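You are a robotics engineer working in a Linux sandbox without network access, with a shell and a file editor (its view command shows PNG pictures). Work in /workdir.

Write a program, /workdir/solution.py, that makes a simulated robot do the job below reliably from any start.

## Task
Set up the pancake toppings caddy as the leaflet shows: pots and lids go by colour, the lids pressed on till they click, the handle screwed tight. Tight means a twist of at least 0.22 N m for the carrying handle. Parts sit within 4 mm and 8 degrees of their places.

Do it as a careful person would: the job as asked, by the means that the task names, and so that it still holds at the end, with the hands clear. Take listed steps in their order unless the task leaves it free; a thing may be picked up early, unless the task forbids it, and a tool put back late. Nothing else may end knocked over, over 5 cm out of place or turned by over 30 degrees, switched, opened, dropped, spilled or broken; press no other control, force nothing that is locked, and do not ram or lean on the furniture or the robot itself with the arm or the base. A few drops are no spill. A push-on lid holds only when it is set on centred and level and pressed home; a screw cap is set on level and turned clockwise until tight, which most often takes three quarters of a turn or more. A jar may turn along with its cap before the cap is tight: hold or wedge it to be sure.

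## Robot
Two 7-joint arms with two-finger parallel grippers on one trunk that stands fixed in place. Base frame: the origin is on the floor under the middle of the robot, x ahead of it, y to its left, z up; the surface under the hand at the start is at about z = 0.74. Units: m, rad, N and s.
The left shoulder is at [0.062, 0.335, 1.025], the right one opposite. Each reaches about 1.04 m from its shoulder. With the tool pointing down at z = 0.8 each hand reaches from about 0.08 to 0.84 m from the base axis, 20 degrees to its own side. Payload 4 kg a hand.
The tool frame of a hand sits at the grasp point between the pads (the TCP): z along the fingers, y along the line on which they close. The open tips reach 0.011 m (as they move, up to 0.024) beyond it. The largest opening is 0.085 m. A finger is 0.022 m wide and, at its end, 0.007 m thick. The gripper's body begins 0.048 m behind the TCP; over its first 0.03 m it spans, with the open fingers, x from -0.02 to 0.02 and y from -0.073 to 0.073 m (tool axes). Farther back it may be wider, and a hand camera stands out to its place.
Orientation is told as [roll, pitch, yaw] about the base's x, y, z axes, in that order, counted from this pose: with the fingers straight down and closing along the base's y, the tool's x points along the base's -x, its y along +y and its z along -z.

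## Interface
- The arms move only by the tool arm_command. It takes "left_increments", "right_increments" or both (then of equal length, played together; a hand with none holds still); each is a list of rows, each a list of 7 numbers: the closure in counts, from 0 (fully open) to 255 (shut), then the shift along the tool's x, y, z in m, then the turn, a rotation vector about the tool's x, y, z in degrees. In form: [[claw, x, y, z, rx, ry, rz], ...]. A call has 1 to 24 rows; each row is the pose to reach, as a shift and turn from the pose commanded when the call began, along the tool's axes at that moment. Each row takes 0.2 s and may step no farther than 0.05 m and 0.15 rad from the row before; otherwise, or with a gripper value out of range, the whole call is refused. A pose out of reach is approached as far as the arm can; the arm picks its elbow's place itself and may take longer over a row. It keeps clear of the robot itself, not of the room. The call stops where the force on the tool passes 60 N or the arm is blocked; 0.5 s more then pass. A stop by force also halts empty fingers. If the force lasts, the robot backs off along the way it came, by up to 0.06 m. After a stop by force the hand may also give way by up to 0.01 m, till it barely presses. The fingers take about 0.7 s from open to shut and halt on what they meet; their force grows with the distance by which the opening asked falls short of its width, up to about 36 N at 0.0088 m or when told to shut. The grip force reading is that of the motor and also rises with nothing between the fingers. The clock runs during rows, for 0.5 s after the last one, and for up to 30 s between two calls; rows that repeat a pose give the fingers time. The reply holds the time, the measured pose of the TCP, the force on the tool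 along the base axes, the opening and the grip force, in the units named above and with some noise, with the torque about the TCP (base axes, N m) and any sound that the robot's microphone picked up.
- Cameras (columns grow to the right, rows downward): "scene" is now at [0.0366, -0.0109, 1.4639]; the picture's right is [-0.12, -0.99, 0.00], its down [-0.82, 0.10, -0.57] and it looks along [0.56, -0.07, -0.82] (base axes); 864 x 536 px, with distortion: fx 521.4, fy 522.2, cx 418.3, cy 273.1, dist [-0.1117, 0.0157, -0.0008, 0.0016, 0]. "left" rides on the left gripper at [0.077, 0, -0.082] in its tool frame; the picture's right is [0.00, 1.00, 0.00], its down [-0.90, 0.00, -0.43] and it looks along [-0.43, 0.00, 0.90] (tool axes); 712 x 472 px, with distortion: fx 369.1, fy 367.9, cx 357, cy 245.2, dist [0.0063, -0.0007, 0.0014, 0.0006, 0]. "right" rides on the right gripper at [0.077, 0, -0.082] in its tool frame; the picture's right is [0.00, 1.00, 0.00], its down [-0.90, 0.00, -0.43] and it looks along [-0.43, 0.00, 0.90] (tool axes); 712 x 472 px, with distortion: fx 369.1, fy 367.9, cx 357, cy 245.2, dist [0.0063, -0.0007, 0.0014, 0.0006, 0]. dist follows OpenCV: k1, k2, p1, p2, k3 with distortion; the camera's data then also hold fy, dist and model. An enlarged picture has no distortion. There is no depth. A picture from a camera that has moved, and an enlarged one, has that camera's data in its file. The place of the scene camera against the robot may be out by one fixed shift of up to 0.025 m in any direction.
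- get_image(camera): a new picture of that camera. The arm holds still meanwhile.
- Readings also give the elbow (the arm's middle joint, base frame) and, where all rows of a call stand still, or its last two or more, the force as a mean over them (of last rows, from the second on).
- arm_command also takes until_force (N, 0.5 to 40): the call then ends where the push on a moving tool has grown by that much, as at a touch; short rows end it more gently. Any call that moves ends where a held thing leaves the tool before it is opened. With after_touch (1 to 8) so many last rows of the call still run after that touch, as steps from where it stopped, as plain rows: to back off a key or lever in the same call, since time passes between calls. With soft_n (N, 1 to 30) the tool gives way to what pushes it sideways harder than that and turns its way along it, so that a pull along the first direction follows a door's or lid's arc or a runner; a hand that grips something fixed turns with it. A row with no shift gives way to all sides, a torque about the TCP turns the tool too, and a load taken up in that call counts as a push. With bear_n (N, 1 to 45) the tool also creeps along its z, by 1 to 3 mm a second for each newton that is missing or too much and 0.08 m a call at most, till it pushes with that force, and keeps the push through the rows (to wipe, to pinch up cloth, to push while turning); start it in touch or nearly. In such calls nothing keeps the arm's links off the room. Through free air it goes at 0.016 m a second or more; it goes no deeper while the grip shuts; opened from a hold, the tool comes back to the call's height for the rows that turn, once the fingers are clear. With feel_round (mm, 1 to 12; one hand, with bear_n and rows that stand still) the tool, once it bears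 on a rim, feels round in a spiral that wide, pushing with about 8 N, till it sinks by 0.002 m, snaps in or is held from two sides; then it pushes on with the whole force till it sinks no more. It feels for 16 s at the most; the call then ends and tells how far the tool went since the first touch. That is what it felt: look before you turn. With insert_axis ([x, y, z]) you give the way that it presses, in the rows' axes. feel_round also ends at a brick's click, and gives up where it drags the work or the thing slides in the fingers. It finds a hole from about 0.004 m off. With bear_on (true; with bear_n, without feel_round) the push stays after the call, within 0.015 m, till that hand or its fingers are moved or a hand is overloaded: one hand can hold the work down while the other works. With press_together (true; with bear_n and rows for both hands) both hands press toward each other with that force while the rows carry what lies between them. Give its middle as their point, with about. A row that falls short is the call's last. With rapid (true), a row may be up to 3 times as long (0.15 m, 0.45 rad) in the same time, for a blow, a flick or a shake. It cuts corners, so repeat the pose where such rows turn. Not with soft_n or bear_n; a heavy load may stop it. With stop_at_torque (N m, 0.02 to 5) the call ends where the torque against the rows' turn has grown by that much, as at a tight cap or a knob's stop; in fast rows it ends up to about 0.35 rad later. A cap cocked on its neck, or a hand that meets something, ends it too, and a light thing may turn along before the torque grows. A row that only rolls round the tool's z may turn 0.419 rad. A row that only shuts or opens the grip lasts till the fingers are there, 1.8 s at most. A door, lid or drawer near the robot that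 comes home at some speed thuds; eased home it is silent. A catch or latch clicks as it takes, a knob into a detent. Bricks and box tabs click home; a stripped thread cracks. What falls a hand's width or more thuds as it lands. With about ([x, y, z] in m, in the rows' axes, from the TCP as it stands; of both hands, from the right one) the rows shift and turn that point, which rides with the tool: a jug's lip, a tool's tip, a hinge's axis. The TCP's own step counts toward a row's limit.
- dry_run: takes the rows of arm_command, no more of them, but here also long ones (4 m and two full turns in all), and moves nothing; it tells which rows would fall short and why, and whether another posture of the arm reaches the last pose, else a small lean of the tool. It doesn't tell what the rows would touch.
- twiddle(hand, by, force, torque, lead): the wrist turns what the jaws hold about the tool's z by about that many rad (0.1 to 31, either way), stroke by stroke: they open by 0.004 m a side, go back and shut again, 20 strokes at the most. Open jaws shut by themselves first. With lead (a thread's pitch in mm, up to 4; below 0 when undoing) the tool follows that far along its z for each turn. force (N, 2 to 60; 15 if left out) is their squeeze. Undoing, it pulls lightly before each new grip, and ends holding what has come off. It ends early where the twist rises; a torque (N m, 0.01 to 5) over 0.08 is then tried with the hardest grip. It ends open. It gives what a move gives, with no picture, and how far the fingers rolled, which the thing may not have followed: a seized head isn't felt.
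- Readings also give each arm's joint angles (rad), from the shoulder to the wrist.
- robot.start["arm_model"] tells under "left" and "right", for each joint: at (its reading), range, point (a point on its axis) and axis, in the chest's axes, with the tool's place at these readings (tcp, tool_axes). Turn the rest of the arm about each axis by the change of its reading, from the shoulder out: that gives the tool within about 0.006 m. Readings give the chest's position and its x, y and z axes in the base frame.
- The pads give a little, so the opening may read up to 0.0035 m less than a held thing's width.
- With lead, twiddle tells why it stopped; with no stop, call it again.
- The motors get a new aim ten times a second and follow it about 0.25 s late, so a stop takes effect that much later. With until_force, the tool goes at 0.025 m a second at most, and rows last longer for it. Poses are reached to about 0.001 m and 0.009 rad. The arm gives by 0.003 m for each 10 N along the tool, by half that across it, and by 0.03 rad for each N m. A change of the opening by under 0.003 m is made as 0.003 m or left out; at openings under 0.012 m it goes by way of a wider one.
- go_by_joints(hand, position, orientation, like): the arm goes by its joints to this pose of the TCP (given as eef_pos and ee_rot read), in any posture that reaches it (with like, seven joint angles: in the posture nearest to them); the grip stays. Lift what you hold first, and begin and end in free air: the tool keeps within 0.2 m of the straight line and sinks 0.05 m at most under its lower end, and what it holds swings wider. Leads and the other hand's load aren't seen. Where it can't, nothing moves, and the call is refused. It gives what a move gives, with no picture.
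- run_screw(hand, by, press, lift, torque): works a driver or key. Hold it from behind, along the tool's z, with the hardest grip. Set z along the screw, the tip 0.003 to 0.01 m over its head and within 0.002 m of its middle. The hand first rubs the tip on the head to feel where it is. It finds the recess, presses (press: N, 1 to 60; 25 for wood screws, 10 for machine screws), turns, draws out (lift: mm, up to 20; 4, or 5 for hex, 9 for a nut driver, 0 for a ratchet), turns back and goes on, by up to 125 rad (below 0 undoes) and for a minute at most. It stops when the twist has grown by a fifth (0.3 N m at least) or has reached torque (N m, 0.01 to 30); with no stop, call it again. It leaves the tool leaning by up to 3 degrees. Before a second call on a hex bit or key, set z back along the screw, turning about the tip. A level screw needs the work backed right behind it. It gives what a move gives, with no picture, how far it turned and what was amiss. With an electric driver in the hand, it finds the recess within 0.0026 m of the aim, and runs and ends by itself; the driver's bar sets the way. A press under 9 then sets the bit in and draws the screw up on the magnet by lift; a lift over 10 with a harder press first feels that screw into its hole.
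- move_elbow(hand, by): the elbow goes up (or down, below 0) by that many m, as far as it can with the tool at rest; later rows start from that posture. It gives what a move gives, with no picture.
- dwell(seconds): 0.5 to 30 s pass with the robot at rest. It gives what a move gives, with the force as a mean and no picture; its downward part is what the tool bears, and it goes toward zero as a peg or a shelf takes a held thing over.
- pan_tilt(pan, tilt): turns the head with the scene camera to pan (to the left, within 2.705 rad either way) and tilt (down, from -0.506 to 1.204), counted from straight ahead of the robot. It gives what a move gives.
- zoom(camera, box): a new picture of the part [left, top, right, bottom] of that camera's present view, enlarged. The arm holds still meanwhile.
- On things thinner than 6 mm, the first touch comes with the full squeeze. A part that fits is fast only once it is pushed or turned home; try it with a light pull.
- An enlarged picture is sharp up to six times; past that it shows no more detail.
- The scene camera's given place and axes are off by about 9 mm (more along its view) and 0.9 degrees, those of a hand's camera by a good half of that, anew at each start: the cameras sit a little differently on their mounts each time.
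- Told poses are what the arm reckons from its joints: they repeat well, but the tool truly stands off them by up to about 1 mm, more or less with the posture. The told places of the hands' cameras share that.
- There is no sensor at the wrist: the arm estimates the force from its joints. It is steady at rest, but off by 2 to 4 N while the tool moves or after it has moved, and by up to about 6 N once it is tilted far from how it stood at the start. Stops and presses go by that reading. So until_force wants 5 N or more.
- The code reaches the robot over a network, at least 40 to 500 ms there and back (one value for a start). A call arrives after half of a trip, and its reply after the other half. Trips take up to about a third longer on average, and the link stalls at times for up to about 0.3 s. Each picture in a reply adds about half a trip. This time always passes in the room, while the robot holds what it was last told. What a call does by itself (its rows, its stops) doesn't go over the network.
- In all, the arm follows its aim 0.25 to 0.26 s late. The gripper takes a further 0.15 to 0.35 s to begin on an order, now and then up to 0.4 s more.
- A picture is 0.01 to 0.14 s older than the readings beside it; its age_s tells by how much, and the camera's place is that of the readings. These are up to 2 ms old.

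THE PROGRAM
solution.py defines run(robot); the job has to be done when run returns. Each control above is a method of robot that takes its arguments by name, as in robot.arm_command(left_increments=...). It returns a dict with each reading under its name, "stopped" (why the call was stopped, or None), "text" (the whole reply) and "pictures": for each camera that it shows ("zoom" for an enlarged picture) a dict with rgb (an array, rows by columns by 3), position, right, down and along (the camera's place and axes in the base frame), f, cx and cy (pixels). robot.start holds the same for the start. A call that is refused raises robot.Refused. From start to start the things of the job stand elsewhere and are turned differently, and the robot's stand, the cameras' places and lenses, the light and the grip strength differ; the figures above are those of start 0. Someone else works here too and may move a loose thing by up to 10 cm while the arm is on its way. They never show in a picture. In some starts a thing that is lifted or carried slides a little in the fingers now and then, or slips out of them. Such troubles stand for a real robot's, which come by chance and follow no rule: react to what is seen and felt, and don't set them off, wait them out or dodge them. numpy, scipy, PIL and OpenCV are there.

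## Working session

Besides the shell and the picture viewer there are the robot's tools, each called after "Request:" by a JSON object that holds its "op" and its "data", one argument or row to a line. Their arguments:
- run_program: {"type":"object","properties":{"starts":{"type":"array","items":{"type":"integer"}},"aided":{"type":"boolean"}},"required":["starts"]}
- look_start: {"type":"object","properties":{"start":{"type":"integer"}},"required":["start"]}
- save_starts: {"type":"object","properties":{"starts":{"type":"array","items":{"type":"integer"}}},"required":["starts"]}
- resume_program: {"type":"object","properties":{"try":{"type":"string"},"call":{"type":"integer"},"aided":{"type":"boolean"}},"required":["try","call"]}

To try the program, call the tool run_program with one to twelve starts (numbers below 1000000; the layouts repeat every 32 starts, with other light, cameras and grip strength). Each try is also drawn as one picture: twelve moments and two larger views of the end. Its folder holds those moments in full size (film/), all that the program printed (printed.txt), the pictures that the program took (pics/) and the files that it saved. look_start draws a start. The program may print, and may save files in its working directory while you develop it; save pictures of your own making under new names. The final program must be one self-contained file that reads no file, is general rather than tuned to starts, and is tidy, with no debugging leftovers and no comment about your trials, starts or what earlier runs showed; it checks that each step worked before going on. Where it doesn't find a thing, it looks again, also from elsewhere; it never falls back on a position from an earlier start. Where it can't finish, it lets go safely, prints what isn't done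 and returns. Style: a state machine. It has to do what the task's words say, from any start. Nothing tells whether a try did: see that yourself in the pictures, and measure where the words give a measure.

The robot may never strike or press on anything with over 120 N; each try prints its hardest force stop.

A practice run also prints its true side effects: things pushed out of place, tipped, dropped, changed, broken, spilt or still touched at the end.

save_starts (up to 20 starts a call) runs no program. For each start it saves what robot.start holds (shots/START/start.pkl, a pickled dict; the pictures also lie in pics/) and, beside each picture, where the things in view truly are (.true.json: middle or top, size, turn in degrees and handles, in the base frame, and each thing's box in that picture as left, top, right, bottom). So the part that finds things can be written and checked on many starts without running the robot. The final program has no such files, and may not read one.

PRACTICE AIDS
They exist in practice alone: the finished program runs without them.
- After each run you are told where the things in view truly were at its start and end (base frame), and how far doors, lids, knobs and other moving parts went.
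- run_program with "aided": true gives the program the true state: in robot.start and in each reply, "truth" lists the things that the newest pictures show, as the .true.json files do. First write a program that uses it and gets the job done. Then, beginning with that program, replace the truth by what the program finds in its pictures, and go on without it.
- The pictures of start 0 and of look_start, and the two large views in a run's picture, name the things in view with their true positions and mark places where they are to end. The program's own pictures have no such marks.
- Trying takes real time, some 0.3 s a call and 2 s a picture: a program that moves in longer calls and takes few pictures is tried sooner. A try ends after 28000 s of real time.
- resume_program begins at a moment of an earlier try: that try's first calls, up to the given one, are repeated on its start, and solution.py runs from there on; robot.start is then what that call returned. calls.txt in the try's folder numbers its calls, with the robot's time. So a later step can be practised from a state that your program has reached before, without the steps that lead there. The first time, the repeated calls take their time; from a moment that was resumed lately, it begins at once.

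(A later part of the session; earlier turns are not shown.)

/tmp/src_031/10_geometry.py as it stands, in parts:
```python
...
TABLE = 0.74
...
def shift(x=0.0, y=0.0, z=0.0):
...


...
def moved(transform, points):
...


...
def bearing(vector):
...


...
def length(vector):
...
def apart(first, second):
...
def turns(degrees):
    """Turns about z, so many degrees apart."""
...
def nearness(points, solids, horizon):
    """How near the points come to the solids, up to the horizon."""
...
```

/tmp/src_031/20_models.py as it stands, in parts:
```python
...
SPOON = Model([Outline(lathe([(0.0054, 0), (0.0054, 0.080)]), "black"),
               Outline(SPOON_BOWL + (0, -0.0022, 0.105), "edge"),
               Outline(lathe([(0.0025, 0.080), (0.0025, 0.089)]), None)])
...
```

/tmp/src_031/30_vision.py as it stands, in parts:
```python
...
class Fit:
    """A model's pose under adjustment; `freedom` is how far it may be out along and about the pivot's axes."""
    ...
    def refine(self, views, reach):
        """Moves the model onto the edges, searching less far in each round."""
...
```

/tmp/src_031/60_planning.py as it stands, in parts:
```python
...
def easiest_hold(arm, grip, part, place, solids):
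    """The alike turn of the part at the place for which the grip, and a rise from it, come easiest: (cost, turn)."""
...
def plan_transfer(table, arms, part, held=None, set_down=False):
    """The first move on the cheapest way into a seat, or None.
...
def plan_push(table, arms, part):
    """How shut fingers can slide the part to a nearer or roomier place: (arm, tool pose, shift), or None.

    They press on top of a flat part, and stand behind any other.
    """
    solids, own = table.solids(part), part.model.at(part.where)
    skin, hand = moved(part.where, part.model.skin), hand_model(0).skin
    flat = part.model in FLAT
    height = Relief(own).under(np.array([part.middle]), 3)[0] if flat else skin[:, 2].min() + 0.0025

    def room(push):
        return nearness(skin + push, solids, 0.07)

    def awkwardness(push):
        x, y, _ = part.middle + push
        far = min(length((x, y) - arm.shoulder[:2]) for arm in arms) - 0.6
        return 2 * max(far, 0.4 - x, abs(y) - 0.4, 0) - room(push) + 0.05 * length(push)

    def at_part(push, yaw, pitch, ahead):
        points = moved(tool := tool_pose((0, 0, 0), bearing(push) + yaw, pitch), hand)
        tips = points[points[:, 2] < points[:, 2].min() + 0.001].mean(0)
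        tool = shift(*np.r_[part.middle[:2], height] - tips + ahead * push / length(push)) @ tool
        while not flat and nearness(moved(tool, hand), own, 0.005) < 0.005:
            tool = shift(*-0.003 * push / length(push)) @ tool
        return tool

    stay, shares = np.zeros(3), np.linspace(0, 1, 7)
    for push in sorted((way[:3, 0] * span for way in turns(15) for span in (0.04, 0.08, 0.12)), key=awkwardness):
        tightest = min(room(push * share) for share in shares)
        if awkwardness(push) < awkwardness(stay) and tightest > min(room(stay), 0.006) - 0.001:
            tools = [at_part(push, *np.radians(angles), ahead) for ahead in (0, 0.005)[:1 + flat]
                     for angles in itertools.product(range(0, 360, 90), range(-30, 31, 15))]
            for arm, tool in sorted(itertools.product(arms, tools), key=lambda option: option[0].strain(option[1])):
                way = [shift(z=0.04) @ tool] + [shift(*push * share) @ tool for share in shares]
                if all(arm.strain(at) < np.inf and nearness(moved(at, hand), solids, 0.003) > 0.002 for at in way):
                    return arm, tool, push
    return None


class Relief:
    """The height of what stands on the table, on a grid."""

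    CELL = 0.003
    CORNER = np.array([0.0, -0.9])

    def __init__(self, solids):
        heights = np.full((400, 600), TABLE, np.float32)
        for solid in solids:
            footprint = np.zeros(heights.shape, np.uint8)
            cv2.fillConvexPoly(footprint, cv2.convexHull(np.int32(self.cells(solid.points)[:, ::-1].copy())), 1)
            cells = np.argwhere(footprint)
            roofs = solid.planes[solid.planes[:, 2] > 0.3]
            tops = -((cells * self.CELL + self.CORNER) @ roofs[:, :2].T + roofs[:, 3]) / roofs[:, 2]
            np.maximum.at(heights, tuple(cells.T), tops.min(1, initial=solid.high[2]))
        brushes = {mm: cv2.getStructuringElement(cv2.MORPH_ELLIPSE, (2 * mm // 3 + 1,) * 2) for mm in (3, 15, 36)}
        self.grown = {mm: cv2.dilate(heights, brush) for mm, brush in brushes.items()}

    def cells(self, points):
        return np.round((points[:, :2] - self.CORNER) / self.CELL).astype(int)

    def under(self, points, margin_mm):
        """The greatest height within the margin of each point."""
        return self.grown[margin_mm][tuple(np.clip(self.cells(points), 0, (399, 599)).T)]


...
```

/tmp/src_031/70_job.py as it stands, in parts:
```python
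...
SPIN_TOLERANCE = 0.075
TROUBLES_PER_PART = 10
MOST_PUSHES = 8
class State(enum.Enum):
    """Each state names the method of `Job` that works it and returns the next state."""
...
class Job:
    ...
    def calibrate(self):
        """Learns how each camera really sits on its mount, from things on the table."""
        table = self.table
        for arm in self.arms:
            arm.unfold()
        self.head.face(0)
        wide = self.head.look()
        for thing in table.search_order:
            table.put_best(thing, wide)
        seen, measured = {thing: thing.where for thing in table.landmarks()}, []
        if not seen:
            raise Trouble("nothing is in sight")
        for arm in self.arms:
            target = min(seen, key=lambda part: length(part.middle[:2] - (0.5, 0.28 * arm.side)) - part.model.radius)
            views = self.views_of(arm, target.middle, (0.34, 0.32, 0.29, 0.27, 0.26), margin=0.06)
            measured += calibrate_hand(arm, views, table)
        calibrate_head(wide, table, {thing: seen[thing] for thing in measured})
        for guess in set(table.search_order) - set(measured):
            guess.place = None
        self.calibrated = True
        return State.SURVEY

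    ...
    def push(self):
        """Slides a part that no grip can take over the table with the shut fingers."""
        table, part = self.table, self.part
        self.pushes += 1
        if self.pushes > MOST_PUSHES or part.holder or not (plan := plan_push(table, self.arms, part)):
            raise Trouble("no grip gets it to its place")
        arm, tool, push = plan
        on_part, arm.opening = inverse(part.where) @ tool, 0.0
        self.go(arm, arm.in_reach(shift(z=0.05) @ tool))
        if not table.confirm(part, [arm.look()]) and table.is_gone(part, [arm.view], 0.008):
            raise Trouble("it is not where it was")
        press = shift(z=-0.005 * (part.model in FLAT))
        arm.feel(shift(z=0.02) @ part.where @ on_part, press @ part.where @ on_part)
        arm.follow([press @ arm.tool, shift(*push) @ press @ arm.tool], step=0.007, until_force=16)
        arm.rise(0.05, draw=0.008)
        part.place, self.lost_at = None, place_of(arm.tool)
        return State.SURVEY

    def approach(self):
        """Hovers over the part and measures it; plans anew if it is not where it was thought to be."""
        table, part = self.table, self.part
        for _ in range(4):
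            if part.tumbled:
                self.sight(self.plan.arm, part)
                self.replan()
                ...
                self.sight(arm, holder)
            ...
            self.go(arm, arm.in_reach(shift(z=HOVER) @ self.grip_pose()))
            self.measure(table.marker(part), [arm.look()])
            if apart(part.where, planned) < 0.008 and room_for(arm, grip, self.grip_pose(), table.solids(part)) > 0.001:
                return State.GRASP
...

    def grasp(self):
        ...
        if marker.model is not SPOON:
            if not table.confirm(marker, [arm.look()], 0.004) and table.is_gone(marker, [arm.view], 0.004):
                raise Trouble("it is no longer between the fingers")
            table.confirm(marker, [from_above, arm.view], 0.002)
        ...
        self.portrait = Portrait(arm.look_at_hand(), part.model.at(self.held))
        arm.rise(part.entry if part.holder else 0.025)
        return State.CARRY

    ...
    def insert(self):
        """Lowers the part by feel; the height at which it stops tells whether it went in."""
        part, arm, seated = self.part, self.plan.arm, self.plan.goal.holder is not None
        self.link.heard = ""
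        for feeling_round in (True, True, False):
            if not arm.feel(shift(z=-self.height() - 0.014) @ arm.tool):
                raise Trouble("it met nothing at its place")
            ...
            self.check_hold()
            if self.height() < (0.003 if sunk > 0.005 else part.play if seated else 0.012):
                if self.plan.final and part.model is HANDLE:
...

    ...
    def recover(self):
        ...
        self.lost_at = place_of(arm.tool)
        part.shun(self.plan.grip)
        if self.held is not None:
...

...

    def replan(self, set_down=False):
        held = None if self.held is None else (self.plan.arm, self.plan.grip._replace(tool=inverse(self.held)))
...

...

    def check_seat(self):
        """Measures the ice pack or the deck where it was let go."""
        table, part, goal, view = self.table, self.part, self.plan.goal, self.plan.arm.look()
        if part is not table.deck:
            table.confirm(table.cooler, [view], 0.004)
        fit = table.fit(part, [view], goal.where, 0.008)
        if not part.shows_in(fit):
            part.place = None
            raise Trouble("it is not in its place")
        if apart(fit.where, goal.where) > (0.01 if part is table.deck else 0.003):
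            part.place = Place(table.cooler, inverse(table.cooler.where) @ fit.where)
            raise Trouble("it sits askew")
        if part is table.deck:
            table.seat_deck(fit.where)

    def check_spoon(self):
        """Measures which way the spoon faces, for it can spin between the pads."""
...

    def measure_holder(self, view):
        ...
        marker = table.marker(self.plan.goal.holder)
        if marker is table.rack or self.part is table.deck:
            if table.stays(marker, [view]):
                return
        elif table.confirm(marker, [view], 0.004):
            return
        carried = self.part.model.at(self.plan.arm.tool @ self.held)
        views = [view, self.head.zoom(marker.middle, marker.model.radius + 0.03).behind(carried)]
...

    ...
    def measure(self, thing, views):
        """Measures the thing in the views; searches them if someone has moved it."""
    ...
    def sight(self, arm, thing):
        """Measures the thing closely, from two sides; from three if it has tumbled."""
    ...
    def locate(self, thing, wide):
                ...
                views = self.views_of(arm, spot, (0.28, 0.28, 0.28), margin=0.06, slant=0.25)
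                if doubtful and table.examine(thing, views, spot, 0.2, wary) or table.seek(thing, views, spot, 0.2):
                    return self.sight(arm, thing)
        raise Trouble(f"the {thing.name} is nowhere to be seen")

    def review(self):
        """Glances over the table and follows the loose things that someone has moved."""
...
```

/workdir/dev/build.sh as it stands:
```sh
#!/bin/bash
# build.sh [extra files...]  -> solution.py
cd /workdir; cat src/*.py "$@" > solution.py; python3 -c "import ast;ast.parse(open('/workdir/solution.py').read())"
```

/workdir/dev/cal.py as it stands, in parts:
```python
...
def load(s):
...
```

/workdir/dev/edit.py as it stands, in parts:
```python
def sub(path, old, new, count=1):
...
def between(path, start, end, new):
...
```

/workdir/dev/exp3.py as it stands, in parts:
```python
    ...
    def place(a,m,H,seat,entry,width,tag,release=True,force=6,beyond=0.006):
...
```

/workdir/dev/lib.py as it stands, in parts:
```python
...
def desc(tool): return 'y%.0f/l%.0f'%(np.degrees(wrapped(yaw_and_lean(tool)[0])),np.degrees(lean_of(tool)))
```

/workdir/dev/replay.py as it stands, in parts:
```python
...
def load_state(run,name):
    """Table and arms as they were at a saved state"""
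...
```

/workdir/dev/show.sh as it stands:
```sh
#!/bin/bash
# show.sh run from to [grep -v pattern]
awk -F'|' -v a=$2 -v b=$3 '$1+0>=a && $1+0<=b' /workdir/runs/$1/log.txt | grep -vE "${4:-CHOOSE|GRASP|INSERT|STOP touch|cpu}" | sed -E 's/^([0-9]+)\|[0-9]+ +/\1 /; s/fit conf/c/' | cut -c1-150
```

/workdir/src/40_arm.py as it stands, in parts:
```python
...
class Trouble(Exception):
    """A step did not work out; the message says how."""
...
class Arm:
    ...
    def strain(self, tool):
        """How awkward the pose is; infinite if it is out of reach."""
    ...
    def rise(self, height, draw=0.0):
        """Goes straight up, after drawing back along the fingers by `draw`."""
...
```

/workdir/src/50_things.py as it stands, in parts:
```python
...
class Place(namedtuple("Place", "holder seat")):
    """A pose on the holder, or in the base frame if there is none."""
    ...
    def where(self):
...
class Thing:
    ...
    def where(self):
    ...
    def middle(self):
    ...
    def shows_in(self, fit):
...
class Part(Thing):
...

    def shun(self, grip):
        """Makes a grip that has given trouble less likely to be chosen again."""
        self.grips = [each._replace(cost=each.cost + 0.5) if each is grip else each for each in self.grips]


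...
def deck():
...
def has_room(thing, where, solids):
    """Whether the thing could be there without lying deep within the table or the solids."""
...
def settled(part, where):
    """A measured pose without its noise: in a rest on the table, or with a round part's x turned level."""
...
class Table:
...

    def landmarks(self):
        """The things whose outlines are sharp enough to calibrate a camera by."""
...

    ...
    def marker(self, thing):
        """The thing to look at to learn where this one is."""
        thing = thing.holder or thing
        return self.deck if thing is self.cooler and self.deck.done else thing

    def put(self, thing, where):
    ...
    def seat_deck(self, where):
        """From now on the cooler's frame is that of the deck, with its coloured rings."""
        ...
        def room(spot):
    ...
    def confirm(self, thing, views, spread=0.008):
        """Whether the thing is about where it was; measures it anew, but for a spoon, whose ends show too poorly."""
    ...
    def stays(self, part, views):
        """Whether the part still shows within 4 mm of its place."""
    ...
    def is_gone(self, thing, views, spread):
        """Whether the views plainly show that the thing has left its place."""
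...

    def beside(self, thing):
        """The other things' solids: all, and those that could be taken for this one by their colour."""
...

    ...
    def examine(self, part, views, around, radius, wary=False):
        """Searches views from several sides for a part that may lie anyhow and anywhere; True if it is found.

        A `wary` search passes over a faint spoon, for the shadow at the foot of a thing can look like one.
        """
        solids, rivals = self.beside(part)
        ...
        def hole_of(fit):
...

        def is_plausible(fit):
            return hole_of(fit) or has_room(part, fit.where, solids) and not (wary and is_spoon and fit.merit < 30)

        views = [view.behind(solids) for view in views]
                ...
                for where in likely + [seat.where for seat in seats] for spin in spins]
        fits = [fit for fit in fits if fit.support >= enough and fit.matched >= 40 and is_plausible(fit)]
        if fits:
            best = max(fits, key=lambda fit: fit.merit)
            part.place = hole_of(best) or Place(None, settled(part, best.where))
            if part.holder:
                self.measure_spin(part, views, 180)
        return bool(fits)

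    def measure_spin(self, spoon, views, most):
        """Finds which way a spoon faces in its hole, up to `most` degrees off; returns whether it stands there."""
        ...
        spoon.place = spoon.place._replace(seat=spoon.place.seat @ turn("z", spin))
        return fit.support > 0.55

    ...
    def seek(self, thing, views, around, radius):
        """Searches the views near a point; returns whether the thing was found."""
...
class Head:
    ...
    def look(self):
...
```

```bash
cd /workdir; cat dev/edit.py; python3 - <<'EOF'
exec(open('dev/edit.py').read())
# --- things
sub('50_things.py','''    def shun(self, grip):
        """Makes a grip that has given trouble less likely to be chosen again."""
        self.grips = [each._replace(cost=each.cost + 0.5) if each is grip else each for each in self.grips]
''','''    def shun(self, grip, penalty):
        """Makes a grip that has given trouble less likely to be chosen again."""
        self.grips = [each._replace(cost=each.cost + penalty) if each is grip else each for each in self.grips]
''')
sub('50_things.py','''        thing = thing.holder or thing
        return self.deck if thing is self.cooler and self.deck.done else thing
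''','''        thing, deck = thing.holder or thing, self.deck
        covered = thing is self.cooler and thing.place and deck.place and length(deck.middle - thing.middle) < 0.16
        return deck if covered else thing
''')
sub('50_things.py','''    def beside(self, thing):''','''    def recheck(self, thing, views, spread):
        """Measures the thing anew if it shows well enough; False only if it has plainly left its place."""
        return self.confirm(thing, views, spread) or not self.is_gone(thing, views, spread)

    def beside(self, thing):''')
sub('50_things.py','''        A `wary` search passes over a faint spoon, for the shadow at the foot of a thing can look like one.
''','''        A `wary` search passes over a spoon that fits nearly as well farther along, as on a seam or a long shadow.
''')
sub('50_things.py','''        def is_plausible(fit):
            return hole_of(fit) or has_room(part, fit.where, solids) and not (wary and is_spoon and fit.merit < 30)
''','''        def is_streak(fit):
            farther = (Fit(SPOON, fit.where @ shift(z=along), np.zeros(6)) for along in (0.06, -0.06))
            return any(other.refine(views, 0.001).share > 0.62 * fit.share for other in farther)

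        def is_plausible(fit):
            return hole_of(fit) or has_room(part, fit.where, solids) and not (wary and is_spoon and is_streak(fit))
''')
sub('50_things.py','''        fits = [fit for fit in fits if fit.support >= enough and fit.matched >= 40 and is_plausible(fit)]
        if fits:
            best = max(fits, key=lambda fit: fit.merit)
            part.place = hole_of(best) or Place(None, settled(part, best.where))
            if part.holder:
                self.measure_spin(part, views, 180)
        return bool(fits)
''','''        fits = [fit for fit in fits if fit.support >= enough and fit.matched >= 40]
        best = next(filter(is_plausible, sorted(fits, key=lambda fit: -fit.merit)), None)
        if best:
            part.place = hole_of(best) or Place(None, settled(part, best.where))
            if part.holder:
                self.measure_spin(part, views, 180)
        return bool(best)
''')
sub('50_things.py','return fit.support > 0.55','return fit.support > 0.73')
# --- job
sub('70_job.py','TROUBLES_PER_PART = 10','TROUBLES_PER_PART = 14')
sub('70_job.py','''        table = self.table
        waiting = [part for part in table.parts if not part.done]
        if not waiting:
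            return State.INSPECT
        self.part = waiting[0]
        self.review()
        step = sorted((part for part in waiting if part.step == waiting[0].step), key=lambda part: part.middle[0])
        plans = ((part, plan_transfer(table, self.arms, part)) for part in step)
        self.part, self.plan = next(((part, plan) for part, plan in plans if plan), (self.part, None))
        return State.APPROACH if self.plan else State.PUSH
''','''        if not self.table.waiting():
            return State.INSPECT
        self.review()
        self.part, self.plan = self.first_plan(plan_transfer)
        return State.APPROACH if self.plan else State.PUSH
''')
sub('70_job.py','''        table, part = self.table, self.part
        self.pushes += 1
        if self.pushes > MOST_PUSHES or part.holder or not (plan := plan_push(table, self.arms, part)):
            raise Trouble("no grip gets it to its place")
        arm, tool, push = plan
''','''        self.part, plan = self.first_plan(plan_push)
        self.pushes += 1
        if not plan or self.pushes > MOST_PUSHES:
            raise Trouble("no grip gets it to its place")
        part, (arm, tool, push) = self.part, plan
''')
sub('70_job.py','''        if not table.confirm(part, [arm.look()]) and table.is_gone(part, [arm.view], 0.008):
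''','''        if not self.table.recheck(part, [arm.look()], 0.008):
''')
sub('70_job.py','''            self.measure(table.marker(part), [arm.look()])
''','''            view = arm.look()
            if not (part.tumbled and table.recheck(part, [view], 0.008)):
                self.measure(table.marker(part), [view])
''')
sub('70_job.py','''            if not table.confirm(marker, [arm.look()], 0.004) and table.is_gone(marker, [arm.view], 0.004):
''','''            if not table.recheck(marker, [arm.look()], 0.004):
''')
sub('70_job.py','arm.rise(part.entry if part.holder else 0.025)','arm.rise(part.entry if part.middle[2] > TABLE + 0.04 else 0.025)')
sub('70_job.py','''        part, arm, seated = self.part, self.plan.arm, self.plan.goal.holder is not None
        self.link.heard = ""
''','''        part, arm, seated = self.part, self.plan.arm, self.plan.goal.holder is not None
        play = part.play if self.plan.final else 0.008 if seated else 0.012
        self.link.heard = ""
''')
sub('70_job.py','(0.003 if sunk > 0.005 else part.play if seated else 0.012)','(0.003 if sunk > 0.005 else play)')
sub('70_job.py','part.shun(self.plan.grip)','part.shun(self.plan.grip, 0.5 * self.troubles[part])')
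sub('70_job.py','''    def replan(self, set_down=False):''','''    def first_plan(self, planner):
        """The nearest part of the leaflet's next step for which the planner finds a way, and that plan."""
        parts = sorted(self.table.waiting(), key=lambda part: part.middle[0])
        plans = ((part, planner(self.table, self.arms, part)) for part in parts)
        return next(((part, plan) for part, plan in plans if plan), (parts[0], None))

    def replan(self, set_down=False):''')
sub('50_things.py','''    def landmarks(self):''','''    def waiting(self):
        """The parts that are left of the leaflet's first open step."""
        step = min((part.step for part in self.parts if not part.done), default=None)
        return [part for part in self.parts if part.step == step and not part.done]

    def landmarks(self):''')
between('70_job.py','    def check_seat(self):','    def check_spoon(self):','''    def check_seat(self):
        """Measures the ice pack or the deck where it was let go; in doubt, the cooler as well."""
        table, part, arm, goal = self.table, self.part, self.plan.arm, self.plan.goal
        fit = table.fit(part, [arm.look()], goal.where, 0.008)
        if part is not table.deck and apart(fit.where, goal.where) > 0.002:
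            self.sight(arm, table.cooler)
        if not part.shows_in(fit) or apart(fit.where, goal.where) > (0.01 if part is table.deck else 0.003):
            part.place = None
            raise Trouble("it does not lie in its place")
        if part is table.deck:
            table.seat_deck(fit.where)

''')
sub('70_job.py','''        if marker is table.rack or self.part is table.deck:
            if table.stays(marker, [view]):
                return
        elif table.confirm(marker, [view], 0.004):
            return
''','''        if table.confirm(marker, [view], 0.004) if marker is table.deck else table.stays(marker, [view]):
            return
''')
sub('70_job.py','''                if doubtful and table.examine(thing, views, spot, 0.2, wary) or table.seek(thing, views, spot, 0.2):
                    return self.sight(arm, thing)
''','''                if (doubtful and table.examine(thing, views, spot, 0.2, wary)
                        or thing.model is not SPOON and table.seek(thing, views, spot, 0.2)):
                    return self.sight(arm, thing)
''')
# --- planning
sub('60_planning.py','''    """How shut fingers can slide the part to a nearer or roomier place: (arm, tool pose, shift), or None.

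    They press on top of a flat part, and stand behind any other.
    """
''','''    """How shut fingers can slide the part toward a place where a grip can take it: (arm, tool pose, shift), or None.

    They press on top of a flat part, and stand behind any other.
    """
    if part.holder:
        return None
''')
sub('60_planning.py','''        far = min(length((x, y) - arm.shoulder[:2]) for arm in arms) - 0.6
        return 2 * max(far, 0.4 - x, abs(y) - 0.4, 0) - room(push) + 0.05 * length(push)
''','''        far = min(length((x, y) - arm.shoulder[:2]) for arm in arms) - 0.6
        there = Place(None, shift(*push) @ part.where)
        hold = min(easiest_hold(arm, grip, part, there, solids)[0] + grip.cost for arm in arms for grip in part.grips)
        return 0.05 * min(hold, 10) + 2 * max(far, 0.4 - x, abs(y) - 0.4, 0) - room(push) + 0.05 * length(push)
''')
between('60_planning.py','    stay, shares = np.zeros(3)','class Relief:','''    stay, shares = np.zeros(3), np.linspace(0, 1, 7)
    pushes = [way[:3, 0] * span for way in turns(15) for span in (0.04, 0.08, 0.12)]
    pushes = [push for push in pushes if min(room(push * share) for share in shares) > min(room(stay), 0.006) - 0.001]
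    for push in itertools.takewhile(np.any, sorted([stay] + pushes, key=awkwardness)):
        tools = [at_part(push, *np.radians(angles), ahead) for ahead in (0, 0.005)[:1 + flat]
                 for angles in itertools.product(range(0, 360, 90), range(-30, 31, 15))]
        for arm, tool in sorted(itertools.product(arms, tools), key=lambda option: option[0].strain(option[1])):
            way = [shift(z=0.04) @ tool] + [shift(*push * share) @ tool for share in shares]
            if all(arm.strain(at) < np.inf and nearness(moved(at, hand), solids, 0.003) > 0.002 for at in way):
                return arm, tool, push
    return None


''')
EOF
awk 'length>120' src/*.py; sed -n '/^def plan_push/,/^class Relief/p' src/60_planning.py | tail -30
cat > dev/t64.py <<'EOF'
exec(open('/workdir/dev/replay.py').read())
import time
for name,st in (('031_start19','72_choose'),('031_start19','94_choose'),('031_start16','73_choose'),('031_start16','929_choose'),('031_start16','951_choose')):
    t,arms,part=load_state(name,st)
    for p in t.waiting():
        t0=time.process_time(); r=plan_push(t,arms,p); dt=time.process_time()-t0
        if r:
            p.place=Place(None,shift(*r[2])@p.where); pl=plan_transfer(t,arms,p)
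        print(name,st,p.name,np.round(p.middle*1000),r and (r[0].name,desc(r[1]),np.round(r[2]*1000),pl and round(pl.cost,1)),'%.1fs'%dt)
EOF
python3 dev/t64.py
```

```text
def sub(path, old, new, count=1):
    p='/workdir/src/'+path; s=open(p).read()
    assert s.count(old)>=1, (path, old)
    assert count!=1 or s.count(old)==1, ('many', path, old)
    open(p,'w').write(s.replace(old,new))
def between(path, start, end, new):
    p='/workdir/src/'+path; s=open(p).read(); a=s.index(start); b=s.index(end,a+1) if end else len(s)
    open(p,'w').write(s[:a]+new+s[b:])

    def awkwardness(push):
        x, y, _ = part.middle + push
        far = min(length((x, y) - arm.shoulder[:2]) for arm in arms) - 0.6
        there = Place(None, shift(*push) @ part.where)
        hold = min(easiest_hold(arm, grip, part, there, solids)[0] + grip.cost for arm in arms for grip in part.grips)
        return 0.05 * min(hold, 10) + 2 * max(far, 0.4 - x, abs(y) - 0.4, 0) - room(push) + 0.05 * length(push)

    def at_part(push, yaw, pitch, ahead):
        points = moved(tool := tool_pose((0, 0, 0), bearing(push) + yaw, pitch), hand)
        tips = points[points[:, 2] < points[:, 2].min() + 0.001].mean(0)
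        tool = shift(*np.r_[part.middle[:2], height] - tips + ahead * push / length(push)) @ tool
        while not flat and nearness(moved(tool, hand), own, 0.005) < 0.005:
            tool = shift(*-0.003 * push / length(push)) @ tool
        return tool

    stay, shares = np.zeros(3), np.linspace(0, 1, 7)
    pushes = [way[:3, 0] * span for way in turns(15) for span in (0.04, 0.08, 0.12)]
    pushes = [push for push in pushes if min(room(push * share) for share in shares) > min(room(stay), 0.006) - 0.001]
    for push in itertools.takewhile(np.any, sorted([stay] + pushes, key=awkwardness)):
        tools = [at_part(push, *np.radians(angles), ahead) for ahead in (0, 0.005)[:1 + flat]
                 for angles in itertools.product(range(0, 360, 90), range(-30, 31, 15))]
        for arm, tool in sorted(itertools.product(arms, tools), key=lambda option: option[0].strain(option[1])):
            way = [shift(z=0.04) @ tool] + [shift(*push * share) @ tool for share in shares]
            if all(arm.strain(at) < np.inf and nearness(moved(at, hand), solids, 0.003) > 0.002 for at in way):
                return arm, tool, push
    return None


class Relief:
031_start19 72_choose ice pack [733.  40. 749.] ('right', 'y-180/l15', array([  0., 120.,   0.]), np.float64(3.0)) 3.5s
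031_start19 94_choose ice pack [ 756. -139.  749.] ('right', 'y-120/l15', array([ 35., -20.,   0.]), np.float64(4.6)) 3.2s
031_start16 73_choose ice pack [734. 140. 748.] ('left', 'y-180/l15', array([  0., 120.,   0.]), np.float64(1.5)) 2.3s
031_start16 929_choose spoon [613. 384. 750.] ('left', 'y-150/l0', array([-69., -40.,   0.]), np.float64(12.8)) 5.2s
031_start16 951_choose spoon [594. 398. 745.] ('left', 'y-165/l0', array([-77., -21.,   0.]), np.float64(14.3)) 6.0s
```

```bash
cd /workdir; dev/build.sh dev/debug.py; python3 -m pyflakes solution.py 2>/dev/null | head
```

```text
(no output)
```

Request:
{"op": "run_program", "data": {
  "starts": [19,21,18,16]
}}

```text
start 19: the program ran to its end; ended at 1103 s after 573 calls; force stops 0; side effects: none; picture: runs/032_start19/film.png
truly, at the start (base frame, m): marble cooler middle [0.572, -0.07, 0.783], turned -180.0 degrees; ice pack middle [0.686, 0.103, 0.748], turned 97.0 degrees; ice pack middle [0.735, -0.08, 0.748], turned 0.0 degrees; sour cream pot middle [0.668, -0.385, 0.766], turned 87.0 degrees; apple sauce pot middle [0.545, -0.215, 0.766], turned -138.0 degrees; chives pot middle [0.722, -0.24, 0.766], turned -62.0 degrees; cranberry pot middle [0.634, -0.277, 0.766], turned -109.0 degrees; caddy deck middle [0.46, 0.264, 0.754], turned 2.0 degrees; topping spoon middle [0.746, 0.441, 0.809], turned -102.0 degrees; topping spoon middle [0.736, 0.392, 0.809], turned -102.0 degrees; topping spoon middle [0.726, 0.343, 0.809], turned -102.0 degrees; topping spoon middle [0.715, 0.294, 0.809], turned -102.0 degrees; blue pot lid middle [0.819, -0.48, 0.752], turned -16.0 degrees; yellow pot lid middle [0.437, -0.373, 0.752], turned 94.0 degrees; green pot lid middle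 [0.549, -0.416, 0.752], turned -28.0 degrees; red pot lid middle [0.437, -0.233, 0.752], turned -125.0 degrees
truly, at the end (base frame, m): marble cooler middle [0.572, -0.07, 0.783], turned -180.0 degrees; ice pack middle [0.623, -0.07, 0.762], turned 0.0 degrees; sour cream pot middle [0.521, -0.031, 0.797], turned 91.0 degrees; apple sauce pot middle [0.621, -0.029, 0.797], turned -123.0 degrees; chives pot middle [0.523, -0.109, 0.797], turned -45.0 degrees; cranberry pot middle [0.622, -0.108, 0.797], turned -139.0 degrees; caddy deck middle [0.572, -0.07, 0.799], turned 0.0 degrees; topping spoon middle [0.746, 0.442, 0.809], turned -102.0 degrees; topping spoon middle [0.666, -0.03, 0.815], turned 0.0 degrees; topping spoon middle [0.477, -0.109, 0.815], turned 1.0 degrees; topping spoon middle [0.476, -0.032, 0.815], turned 1.0 degrees; blue pot lid middle [0.521, -0.031, 0.828], turned 25.0 degrees; yellow pot lid middle [0.621, -0.029, 0.828], turned 128.0 degrees; green pot lid middle [0.523, -0.109, 0.828], turned 20.0 degrees; red pot lid middle [0.622, -0.108, 0.828], turned -128.0 degrees; carrying handle middle [0.572, -0.07, 0.846], turned -102.0 degrees
handle: no grip gets it to its place
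spoon: no grip gets it to its place
spoon: no grip gets it to its place
spoon: no grip gets it to its place
spoon: no grip gets it to its place
spoon: no grip gets it to its place
spoon: no grip gets it to its place
spoon: no grip gets it to its place
spoon: no grip gets it to its place
spoon: no grip gets it to its place
spoon: no grip gets it to its place
spoon: no grip gets it to its place
spoon: no grip gets it to its place
spoon: no grip gets it to its place
spoon: no grip gets it to its place
Not done: spoon

start 21: the program ran to its end; ended at 1020 s after 588 calls; force stops 0; side effects: none; picture: runs/032_start21/film.png
truly, at the start (base frame, m): marble cooler middle [0.561, -0.006, 0.783], turned -3.0 degrees; ice pack middle [0.731, 0.077, 0.748], turned -7.0 degrees; ice pack middle [0.742, -0.077, 0.748], turned -2.0 degrees; sour cream pot middle [0.747, -0.299, 0.766], turned -90.0 degrees; apple sauce pot middle [0.616, -0.219, 0.766], turned -72.0 degrees; chives pot middle [0.719, -0.216, 0.766], turned -113.0 degrees; cranberry pot middle [0.583, -0.309, 0.766], turned -78.0 degrees; caddy deck middle [0.502, 0.316, 0.754], turned -61.0 degrees; topping spoon middle [0.733, 0.406, 0.809], turned -92.0 degrees; topping spoon middle [0.731, 0.356, 0.809], turned -92.0 degrees; topping spoon middle [0.73, 0.306, 0.809], turned -92.0 degrees; topping spoon middle [0.728, 0.256, 0.809], turned -92.0 degrees; blue pot lid middle [0.739, -0.391, 0.752], turned -114.0 degrees; yellow pot lid middle [0.428, -0.285, 0.752], turned 63.0 degrees; green pot lid middle [0.49, -0.433, 0.752], turned -115.0 degrees; red pot lid middle [0.341, -0.043, 0.752], turned 59.0 degrees
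truly, at the end (base frame, m): marble cooler middle [0.506, -0.032, 0.783], turned -3.0 degrees; sour cream pot middle [0.553, -0.073, 0.797], turned -127.0 degrees; apple sauce pot middle [0.454, -0.067, 0.797], turned -49.0 degrees; chives pot middle [0.558, 0.005, 0.797], turned -93.0 degrees; cranberry pot middle [0.458, 0.01, 0.797], turned -78.0 degrees; caddy deck middle [0.505, -0.031, 0.799], turned 177.0 degrees; topping spoon middle [0.598, -0.076, 0.815], turned 177.0 degrees; topping spoon middle [0.408, -0.064, 0.815], turned 176.0 degrees; topping spoon middle [0.413, 0.014, 0.815], turned 176.0 degrees; topping spoon middle [0.603, 0.003, 0.815], turned 175.0 degrees; blue pot lid middle [0.553, -0.073, 0.828], turned -111.0 degrees; yellow pot lid middle [0.454, -0.067, 0.828], turned 81.0 degrees; green pot lid middle [0.558, 0.005, 0.828], turned -72.0 degrees; red pot lid middle [0.458, 0.01, 0.828], turned 44.0 degrees; carrying handle middle [0.506, -0.032, 0.846], turned 130.0 degrees; end cap middle [0.505, 0.495, 0.748], turned -90.0 degrees
The caddy is set up.

start 18: the program ran to its end; ended at 1176 s after 632 calls; force stops 0; side effects: none; picture: runs/032_start18/film.png
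truly, at the start (base frame, m): marble cooler middle [0.497, -0.02, 0.783], turned -14.0 degrees; ice pack middle [0.743, 0.088, 0.748], turned 5.0 degrees; ice pack middle [0.72, -0.069, 0.748], turned -26.0 degrees; sour cream pot middle [0.775, -0.283, 0.766], turned -165.0 degrees; apple sauce pot middle [0.621, -0.199, 0.766], turned -106.0 degrees; chives pot middle [0.729, -0.186, 0.766], turned -94.0 degrees; cranberry pot middle [0.656, -0.292, 0.766], turned -70.0 degrees; caddy deck middle [0.463, 0.241, 0.754], turned -95.0 degrees; topping spoon middle [0.663, 0.417, 0.809], turned -93.0 degrees; topping spoon middle [0.66, 0.367, 0.809], turned -93.0 degrees; topping spoon middle [0.658, 0.317, 0.809], turned -93.0 degrees; topping spoon middle [0.655, 0.267, 0.809], turned -93.0 degrees; blue pot lid middle [0.851, -0.429, 0.752], turned -88.0 degrees; yellow pot lid middle [0.569, -0.29, 0.752], turned -94.0 degrees; green pot lid middle [0.52, -0.418, 0.752], turned -88.0 degrees; red pot lid middle [0.429, -0.2, 0.752], turned 42.0 degrees
truly, at the end (base frame, m): marble cooler middle [0.497, -0.019, 0.783], turned -14.0 degrees; ice pack middle [0.449, -0.008, 0.762], turned -14.0 degrees; ice pack middle [0.546, -0.032, 0.762], turned -14.0 degrees; sour cream pot middle [0.535, -0.068, 0.797], turned 138.0 degrees; apple sauce pot middle [0.438, -0.045, 0.797], turned -85.0 degrees; chives pot middle [0.554, 0.006, 0.797], turned -79.0 degrees; cranberry pot middle [0.457, 0.031, 0.797], turned 46.0 degrees; caddy deck middle [0.496, -0.019, 0.799], turned 166.0 degrees; topping spoon middle [0.579, -0.08, 0.815], turned 166.0 degrees; topping spoon middle [0.395, -0.034, 0.815], turned 166.0 degrees; topping spoon middle [0.413, 0.042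, 0.815], turned 166.0 degrees; topping spoon middle [0.598, -0.005, 0.815], turned 166.0 degrees; blue pot lid middle [0.535, -0.068, 0.828], turned -42.0 degrees; yellow pot lid middle [0.438, -0.045, 0.828], turned -77.0 degrees; green pot lid middle [0.554, 0.006, 0.828], turned -49.0 degrees; red pot lid middle [0.457, 0.031, 0.828], turned 62.0 degrees
ice pack: the fingers touched something on the way down
ice pack: it is no longer between the fingers
The caddy is set up.

start 16: the program ran to its end; ended at 1018 s after 598 calls; force stops 0; side effects: none; picture: runs/032_start16/film.png
truly, at the start (base frame, m): marble cooler middle [0.577, 0.053, 0.783], turned -178.0 degrees; ice pack middle [0.735, 0.18, 0.748], turned 0.0 degrees; ice pack middle [0.735, 0.02, 0.748], turned 0.0 degrees; sour cream pot middle [0.75, -0.236, 0.766], turned -30.0 degrees; apple sauce pot middle [0.63, -0.126, 0.766], turned -90.0 degrees; chives pot middle [0.719, -0.136, 0.766], turned -85.0 degrees; cranberry pot middle [0.654, -0.248, 0.766], turned -148.0 degrees; caddy deck middle [0.481, 0.272, 0.754], turned 6.0 degrees; topping spoon middle [0.701, 0.534, 0.809], turned -80.0 degrees; topping spoon middle [0.71, 0.485, 0.809], turned -80.0 degrees; topping spoon middle [0.718, 0.436, 0.809], turned -80.0 degrees; topping spoon middle [0.727, 0.386, 0.809], turned -80.0 degrees; blue pot lid middle [0.672, -0.385, 0.752], turned 138.0 degrees; yellow pot lid middle [0.413, -0.223, 0.752], turned 143.0 degrees; green pot lid middle [0.458, -0.388, 0.752], turned 45.0 degrees; red pot lid middle [0.326, -0.03, 0.752], turned 151.0 degrees
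truly, at the end (base frame, m): marble cooler middle [0.577, 0.053, 0.783], turned -178.0 degrees; ice pack middle [0.528, 0.051, 0.762], turned 3.0 degrees; sour cream pot middle [0.526, 0.089, 0.797], turned -72.0 degrees; apple sauce pot middle [0.626, 0.094, 0.797], turned -85.0 degrees; chives pot middle [0.53, 0.011, 0.797], turned -66.0 degrees; cranberry pot middle [0.629, 0.015, 0.797], turned 173.0 degrees; caddy deck middle [0.578, 0.053, 0.799], turned 3.0 degrees; topping spoon middle [0.671, 0.096, 0.815], turned 3.0 degrees; topping spoon middle [0.481, 0.087, 0.815], turned 2.0 degrees; topping spoon middle [0.485, 0.009, 0.815], turned 3.0 degrees; topping spoon middle [0.675, 0.018, 0.815], turned 3.0 degrees; blue pot lid middle [0.526, 0.089, 0.828], turned 149.0 degrees; yellow pot lid middle [0.626, 0.094, 0.828], turned -172.0 degrees; green pot lid middle [0.53, 0.011, 0.828], turned 89.0 degrees; red pot lid middle [0.629, 0.015, 0.828], turned -177.0 degrees; carrying handle middle [0.577, 0.053, 0.846], turned 145.0 degrees
spoon: it faces the wrong way
The caddy is set up.
```

```bash
cd /workdir; grep -n "cooler" runs/032_start21/log.txt | grep -v cand | cut -c1-120 | head -14; grep "cand cooler" runs/032_start21/log.txt | cut -c1-150; echo; dev/show.sh 032_start19 60 500 "cand .*(lid|pot)|CHOOSE|cpu|GRASP|INSERT|STOP touch|fit |cand handle|SURVEY|RECOVER|hold|lean s|calib|CARRY|RELEASE|PRESS|snap" | cut -c1-135| head -50
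```

```text
54:49|98   fit conf cooler 0.82/1848 (0.7 -0.2 -0.0)0.3d 
61:63|116   fit stay cooler 0.35/498 (6.1 4.8 0.0)0.0d 
62:64|116   fit meas cooler 0.36/754 (3.2 -2.8 -0.0)0.3d 
66:66|121   fit stay cooler 0.81/337 (-0.2 0.3 0.0)0.0d 
73:85|152   fit conf cooler 0.76/1622 (0.8 1.8 0.0)0.0d 
80:95|169   fit stay cooler 0.90/289 (-0.3 -0.5 -0.0)0.0d 
87:113|197   fit conf cooler 0.80/1303 (-0.9 -1.7 -0.0)0.2d 
94:126|218   fit stay cooler 0.00/0 (0.0 -0.0 0.0)0.0d 
95:127|218   fit meas cooler 0.52/224 (-1.1 -0.1 -0.0)0.2d 
4|8   cand cooler None 0.73/476@(565.5 -2.4) 0.73/476@(565.5 -2.4) 0.75/476@(565.5 -2.6)
31|75   cand cooler None 0.78/480@(560.0 -5.6) 0.77/480@(560.0 -5.6) 0.78/480@(560.0 -5.6)
32|75   cand cooler 0.07494998332221295 0.69/844@(560.6 -5.8) 0.70/844@(560.7 -5.8) 0.67/844@(559.2 -5.8)
64|116   cand cooler 0.14 0.77/1133@(504.7 -33.6) 0.77/1133@(504.7 -33.6) 0.46/1174@(461.7 -31.7)

71 PUSH ice pack 
82 cand ice pack None 0.88/32@(733.7 39.7) 0.31/36@(733.8 77.9) 0.32/28@(733.3 6.5)
83 cand ice pack 0.04 1.00/142@(732.0 39.9) 0.12/160@(732.3 76.7) 0.15/129@(731.9 19.1)
93 APPROACH ice pack left cost 3.0 w54 yaw 90 lean 15 final True from (732.0 39.9 748.5) to (519.6 -71.3 754.0)
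123 APPROACH deck left cost 0.7 w28 yaw 146 lean 0 final True from (459.3 263.8 754.3) to (571.8 -70.9 784.5)
155 PUSH handle 
155 TROUBLE no grip gets it to its place
170 exam handle 0.2 (728.7 249.7) True (704.2 238.8 780.6) 
176 exam handle 0.06 (704.2 238.8) True (704.1 239.2 780.4) 
181 APPROACH handle left cost 0.8 w36 yaw -141 lean 1 final True from (704.1 239.2 780.4) to (573.0 -70.3 813.5)
187 exam handle 0.06 (704.1 239.2) True (703.8 238.9 780.8) 
201 SCREW handle at (0.4 0.2 5.2)0.3d F[ 0.8  0.1 -1.4]
202 twiddle 15.533 6 None [0.5716, -0.0705, 0.8875] [-0.19, 0.38, 0.04]
203 twiddle 3.368 4 the twist at the wrist rose to the torque asked for [0.5715, -0.0703, 0.8874] [-0.14, 0.18, 0.02]
206 APPROACH yellow pot right cost 0.6 w52 yaw -160 lean 0 final True from (544.5 -215.7 766.0) to (621.1 -31.8 771.0)
233 APPROACH red pot right cost 0.6 w52 yaw -180 lean 0 final True from (633.6 -277.0 766.0) to (622.2 -108.1 771.0)
258 APPROACH blue pot right cost 1.0 w52 yaw 180 lean 0 final True from (666.7 -383.7 766.0) to (521.7 -31.6 771.0)
283 APPROACH green pot right cost 0.7 w52 yaw -167 lean 0 final True from (721.2 -239.9 766.0) to (522.4 -108.6 771.0)
304 APPROACH red lid right cost 1.4 w19 yaw -164 lean 0 final True from (436.2 -233.9 752.0) to (622.2 -107.8 816.0)
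335 APPROACH yellow lid right cost 1.8 w19 yaw 176 lean 0 final True from (436.5 -373.3 752.0) to (621.3 -30.0 816.0)
365 APPROACH green lid right cost 1.6 w19 yaw 165 lean 0 final True from (548.4 -414.9 752.0) to (521.8 -107.8 816.0)
393 APPROACH blue lid right cost 3.8 w19 yaw 166 lean 12 final True from (816.1 -476.4 752.0) to (521.1 -30.9 816.0)
422 APPROACH spoon left cost 1.7 w11 yaw 78 lean 0 final True from (715.7 296.3 809.3) to (476.3 -31.3 754.0)
449 spin True 0.7 true []
450 APPROACH spoon left cost 2.0 w11 yaw 78 lean 0 final True from (726.0 343.3 809.3) to (476.7 -110.1 754.0)
481 spin True 0.4 true []
482 APPROACH spoon left cost 7.3 w11 yaw 78 lean 0 final False from (735.9 392.1 809.3) to (715.2 294.3 748.0)
```

```bash
cd /workdir; python3 - <<'EOF'
import pickle,glob,numpy as np
exec(open('dev/replay.py').read())
# collect first-survey states of all layouts seen
lay={}
for d in sorted(glob.glob('runs/0[23]*')):
    s=int(d.split('start')[1])%32
    sts=sorted((int(f.split('_')[-2]),f) for f in glob.glob(d+'/state_*_choose.pkl'))
    if not sts or '030_' in d or '029_' in d: continue
    st=pickle.load(open(sts[0][1],'rb'))
    if all(pl for pl,_,_ in st['things']) and not any(dn for _,dn,_ in st['things']): lay[s]=(d.split('/')[1],sts[0][1].split('state_')[1][:-4])
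print(len(lay),lay)
pickle.dump(lay,open('dev/layouts.pkl','wb'))
for s,(r,st) in sorted(lay.items()):
    t,arms,_=load_state(r,st)
    f=lambda th:'(%.0f %.0f %.0f)'%(*th.where[:2,3]*1000,np.degrees(bearing(th.where[:,0])))
    print(s,'cooler',f(t.cooler),'rack',f(t.rack),'leaf',f(t.leaflet),'deck',f(t.deck),'ice',f(t.parts[0]),f(t.parts[1]),'sh',np.round(arms[0].shoulder,3))
EOF
```

```text
21 {5: ('022_start37', '38_choose'), 3: ('028_start131', '42_choose'), 7: ('022_start39', '38_choose'), 14: ('028_start206', '42_choose'), 0: ('026_start64', '38_choose'), 1: ('023_start65', '38_choose'), 4: ('023_start68', '38_choose'), 6: ('023_start70', '38_choose'), 8: ('028_start200', '43_choose'), 9: ('028_start201', '43_choose'), 10: ('023_start74', '39_choose'), 11: ('028_start203', '42_choose'), 12: ('026_start108', '38_choose'), 13: ('028_start205', '42_choose'), 15: ('023_start79', '38_choose'), 16: ('032_start16', '42_choose'), 17: ('031_start17', '40_choose'), 18: ('032_start18', '42_choose'), 19: ('032_start19', '42_choose'), 20: ('031_start20', '42_choose'), 21: ('032_start21', '43_choose')}
0 cooler (543 -46 0) rack (735 302 -94) leaf (794 -73 -1) deck (466 157 178) ice (742 -141 -3) (734 27 -2) sh [0.062 0.335 1.025]
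1 cooler (488 9 69) rack (743 371 -81) leaf (805 -21 -1) deck (489 353 -174) ice (737 80 0) (689 -75 170) sh [0.061 0.335 1.025]
3 cooler (580 -31 78) rack (747 360 -87) leaf (787 -45 1) deck (466 266 18) ice (733 -81 0) (733 86 -0) sh [0.062 0.335 1.025]
4 cooler (383 -170 49) rack (727 231 -92) leaf (802 -121 -0) deck (478 153 38) ice (696 -195 68) (690 -61 86) sh [0.064 0.334 1.025]
5 cooler (529 -108 4) rack (706 299 -82) leaf (796 -75 -0) deck (408 213 -139) ice (735 31 -0) (720 -151 -4) sh [0.062 0.335 1.025]
6 cooler (550 -34 9) rack (733 354 -89) leaf (784 93 -1) deck (487 250 108) ice (736 -80 1) (726 96 179) sh [0.062 0.335 1.025]
7 cooler (449 -19 26) rack (699 369 -90) leaf (794 -19 1) deck (456 260 -77) ice (729 68 3) (653 62 1) sh [0.062 0.335 1.025]
8 cooler (553 -0 4) rack (668 324 -83) leaf (800 -21 -0) deck (443 301 132) ice (719 -83 2) (747 70 6) sh [0.061 0.335 1.025]
9 cooler (584 28 84) rack (661 323 -93) leaf (796 49 -0) deck (471 366 26) ice (740 -15 -2) (738 182 -0) sh [0.061 0.335 1.025]
10 cooler (536 60 175) rack (710 458 -79) leaf (802 79 -0) deck (426 380 69) ice (746 18 4) (719 183 12) sh [0.061 0.335 1.025]
11 cooler (500 -20 18) rack (683 346 -77) leaf (803 -41 1) deck (416 259 97) ice (735 -80 -1) (714 72 168) sh [0.061 0.335 1.025]
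12 cooler (466 53 30) rack (668 419 -85) leaf (801 20 1) deck (478 316 7) ice (707 -35 156) (721 142 15) sh [0.059 0.335 1.025]
13 cooler (511 27 142) rack (729 380 -88) leaf (784 112 0) deck (451 337 -94) ice (724 123 -5) (704 -30 -2) sh [0.059 0.335 1.025]
14 cooler (553 -79 90) rack (710 287 -92) leaf (790 -59 -1) deck (456 260 80) ice (726 -70 177) (895 241 161) sh [0.062 0.335 1.025]
15 cooler (570 -47 90) rack (701 367 -91) leaf (795 7 -0) deck (494 338 10) ice (548 181 83) (724 39 9) sh [0.062 0.335 1.025]
16 cooler (576 53 3) rack (713 460 -80) leaf (789 40 0) deck (481 273 6) ice (736 180 -1) (734 20 0) sh [0.06  0.335 1.025]
17 cooler (468 13 42) rack (728 339 -89) leaf (801 -22 -0) deck (539 309 161) ice (737 -81 0) (707 70 14) sh [0.061 0.335 1.025]
18 cooler (496 -20 166) rack (658 342 -93) leaf (801 -20 -0) deck (463 241 -95) ice (742 88 5) (722 -68 154) sh [0.061 0.335 1.025]
19 cooler (571 -71 1) rack (730 369 -102) leaf (798 -19 -0) deck (459 264 2) ice (687 104 97) (733 -79 0) sh [0.062 0.335 1.025]
20 cooler (559 -52 6) rack (689 356 -90) leaf (793 -27 2) deck (504 300 -176) ice (729 72 1) (727 -75 -1) sh [0.062 0.335 1.025]
21 cooler (561 -6 -3) rack (730 331 -92) leaf (792 16 1) deck (503 316 -61) ice (740 -77 -2) (730 77 173) sh [0.061 0.335 1.025]
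```

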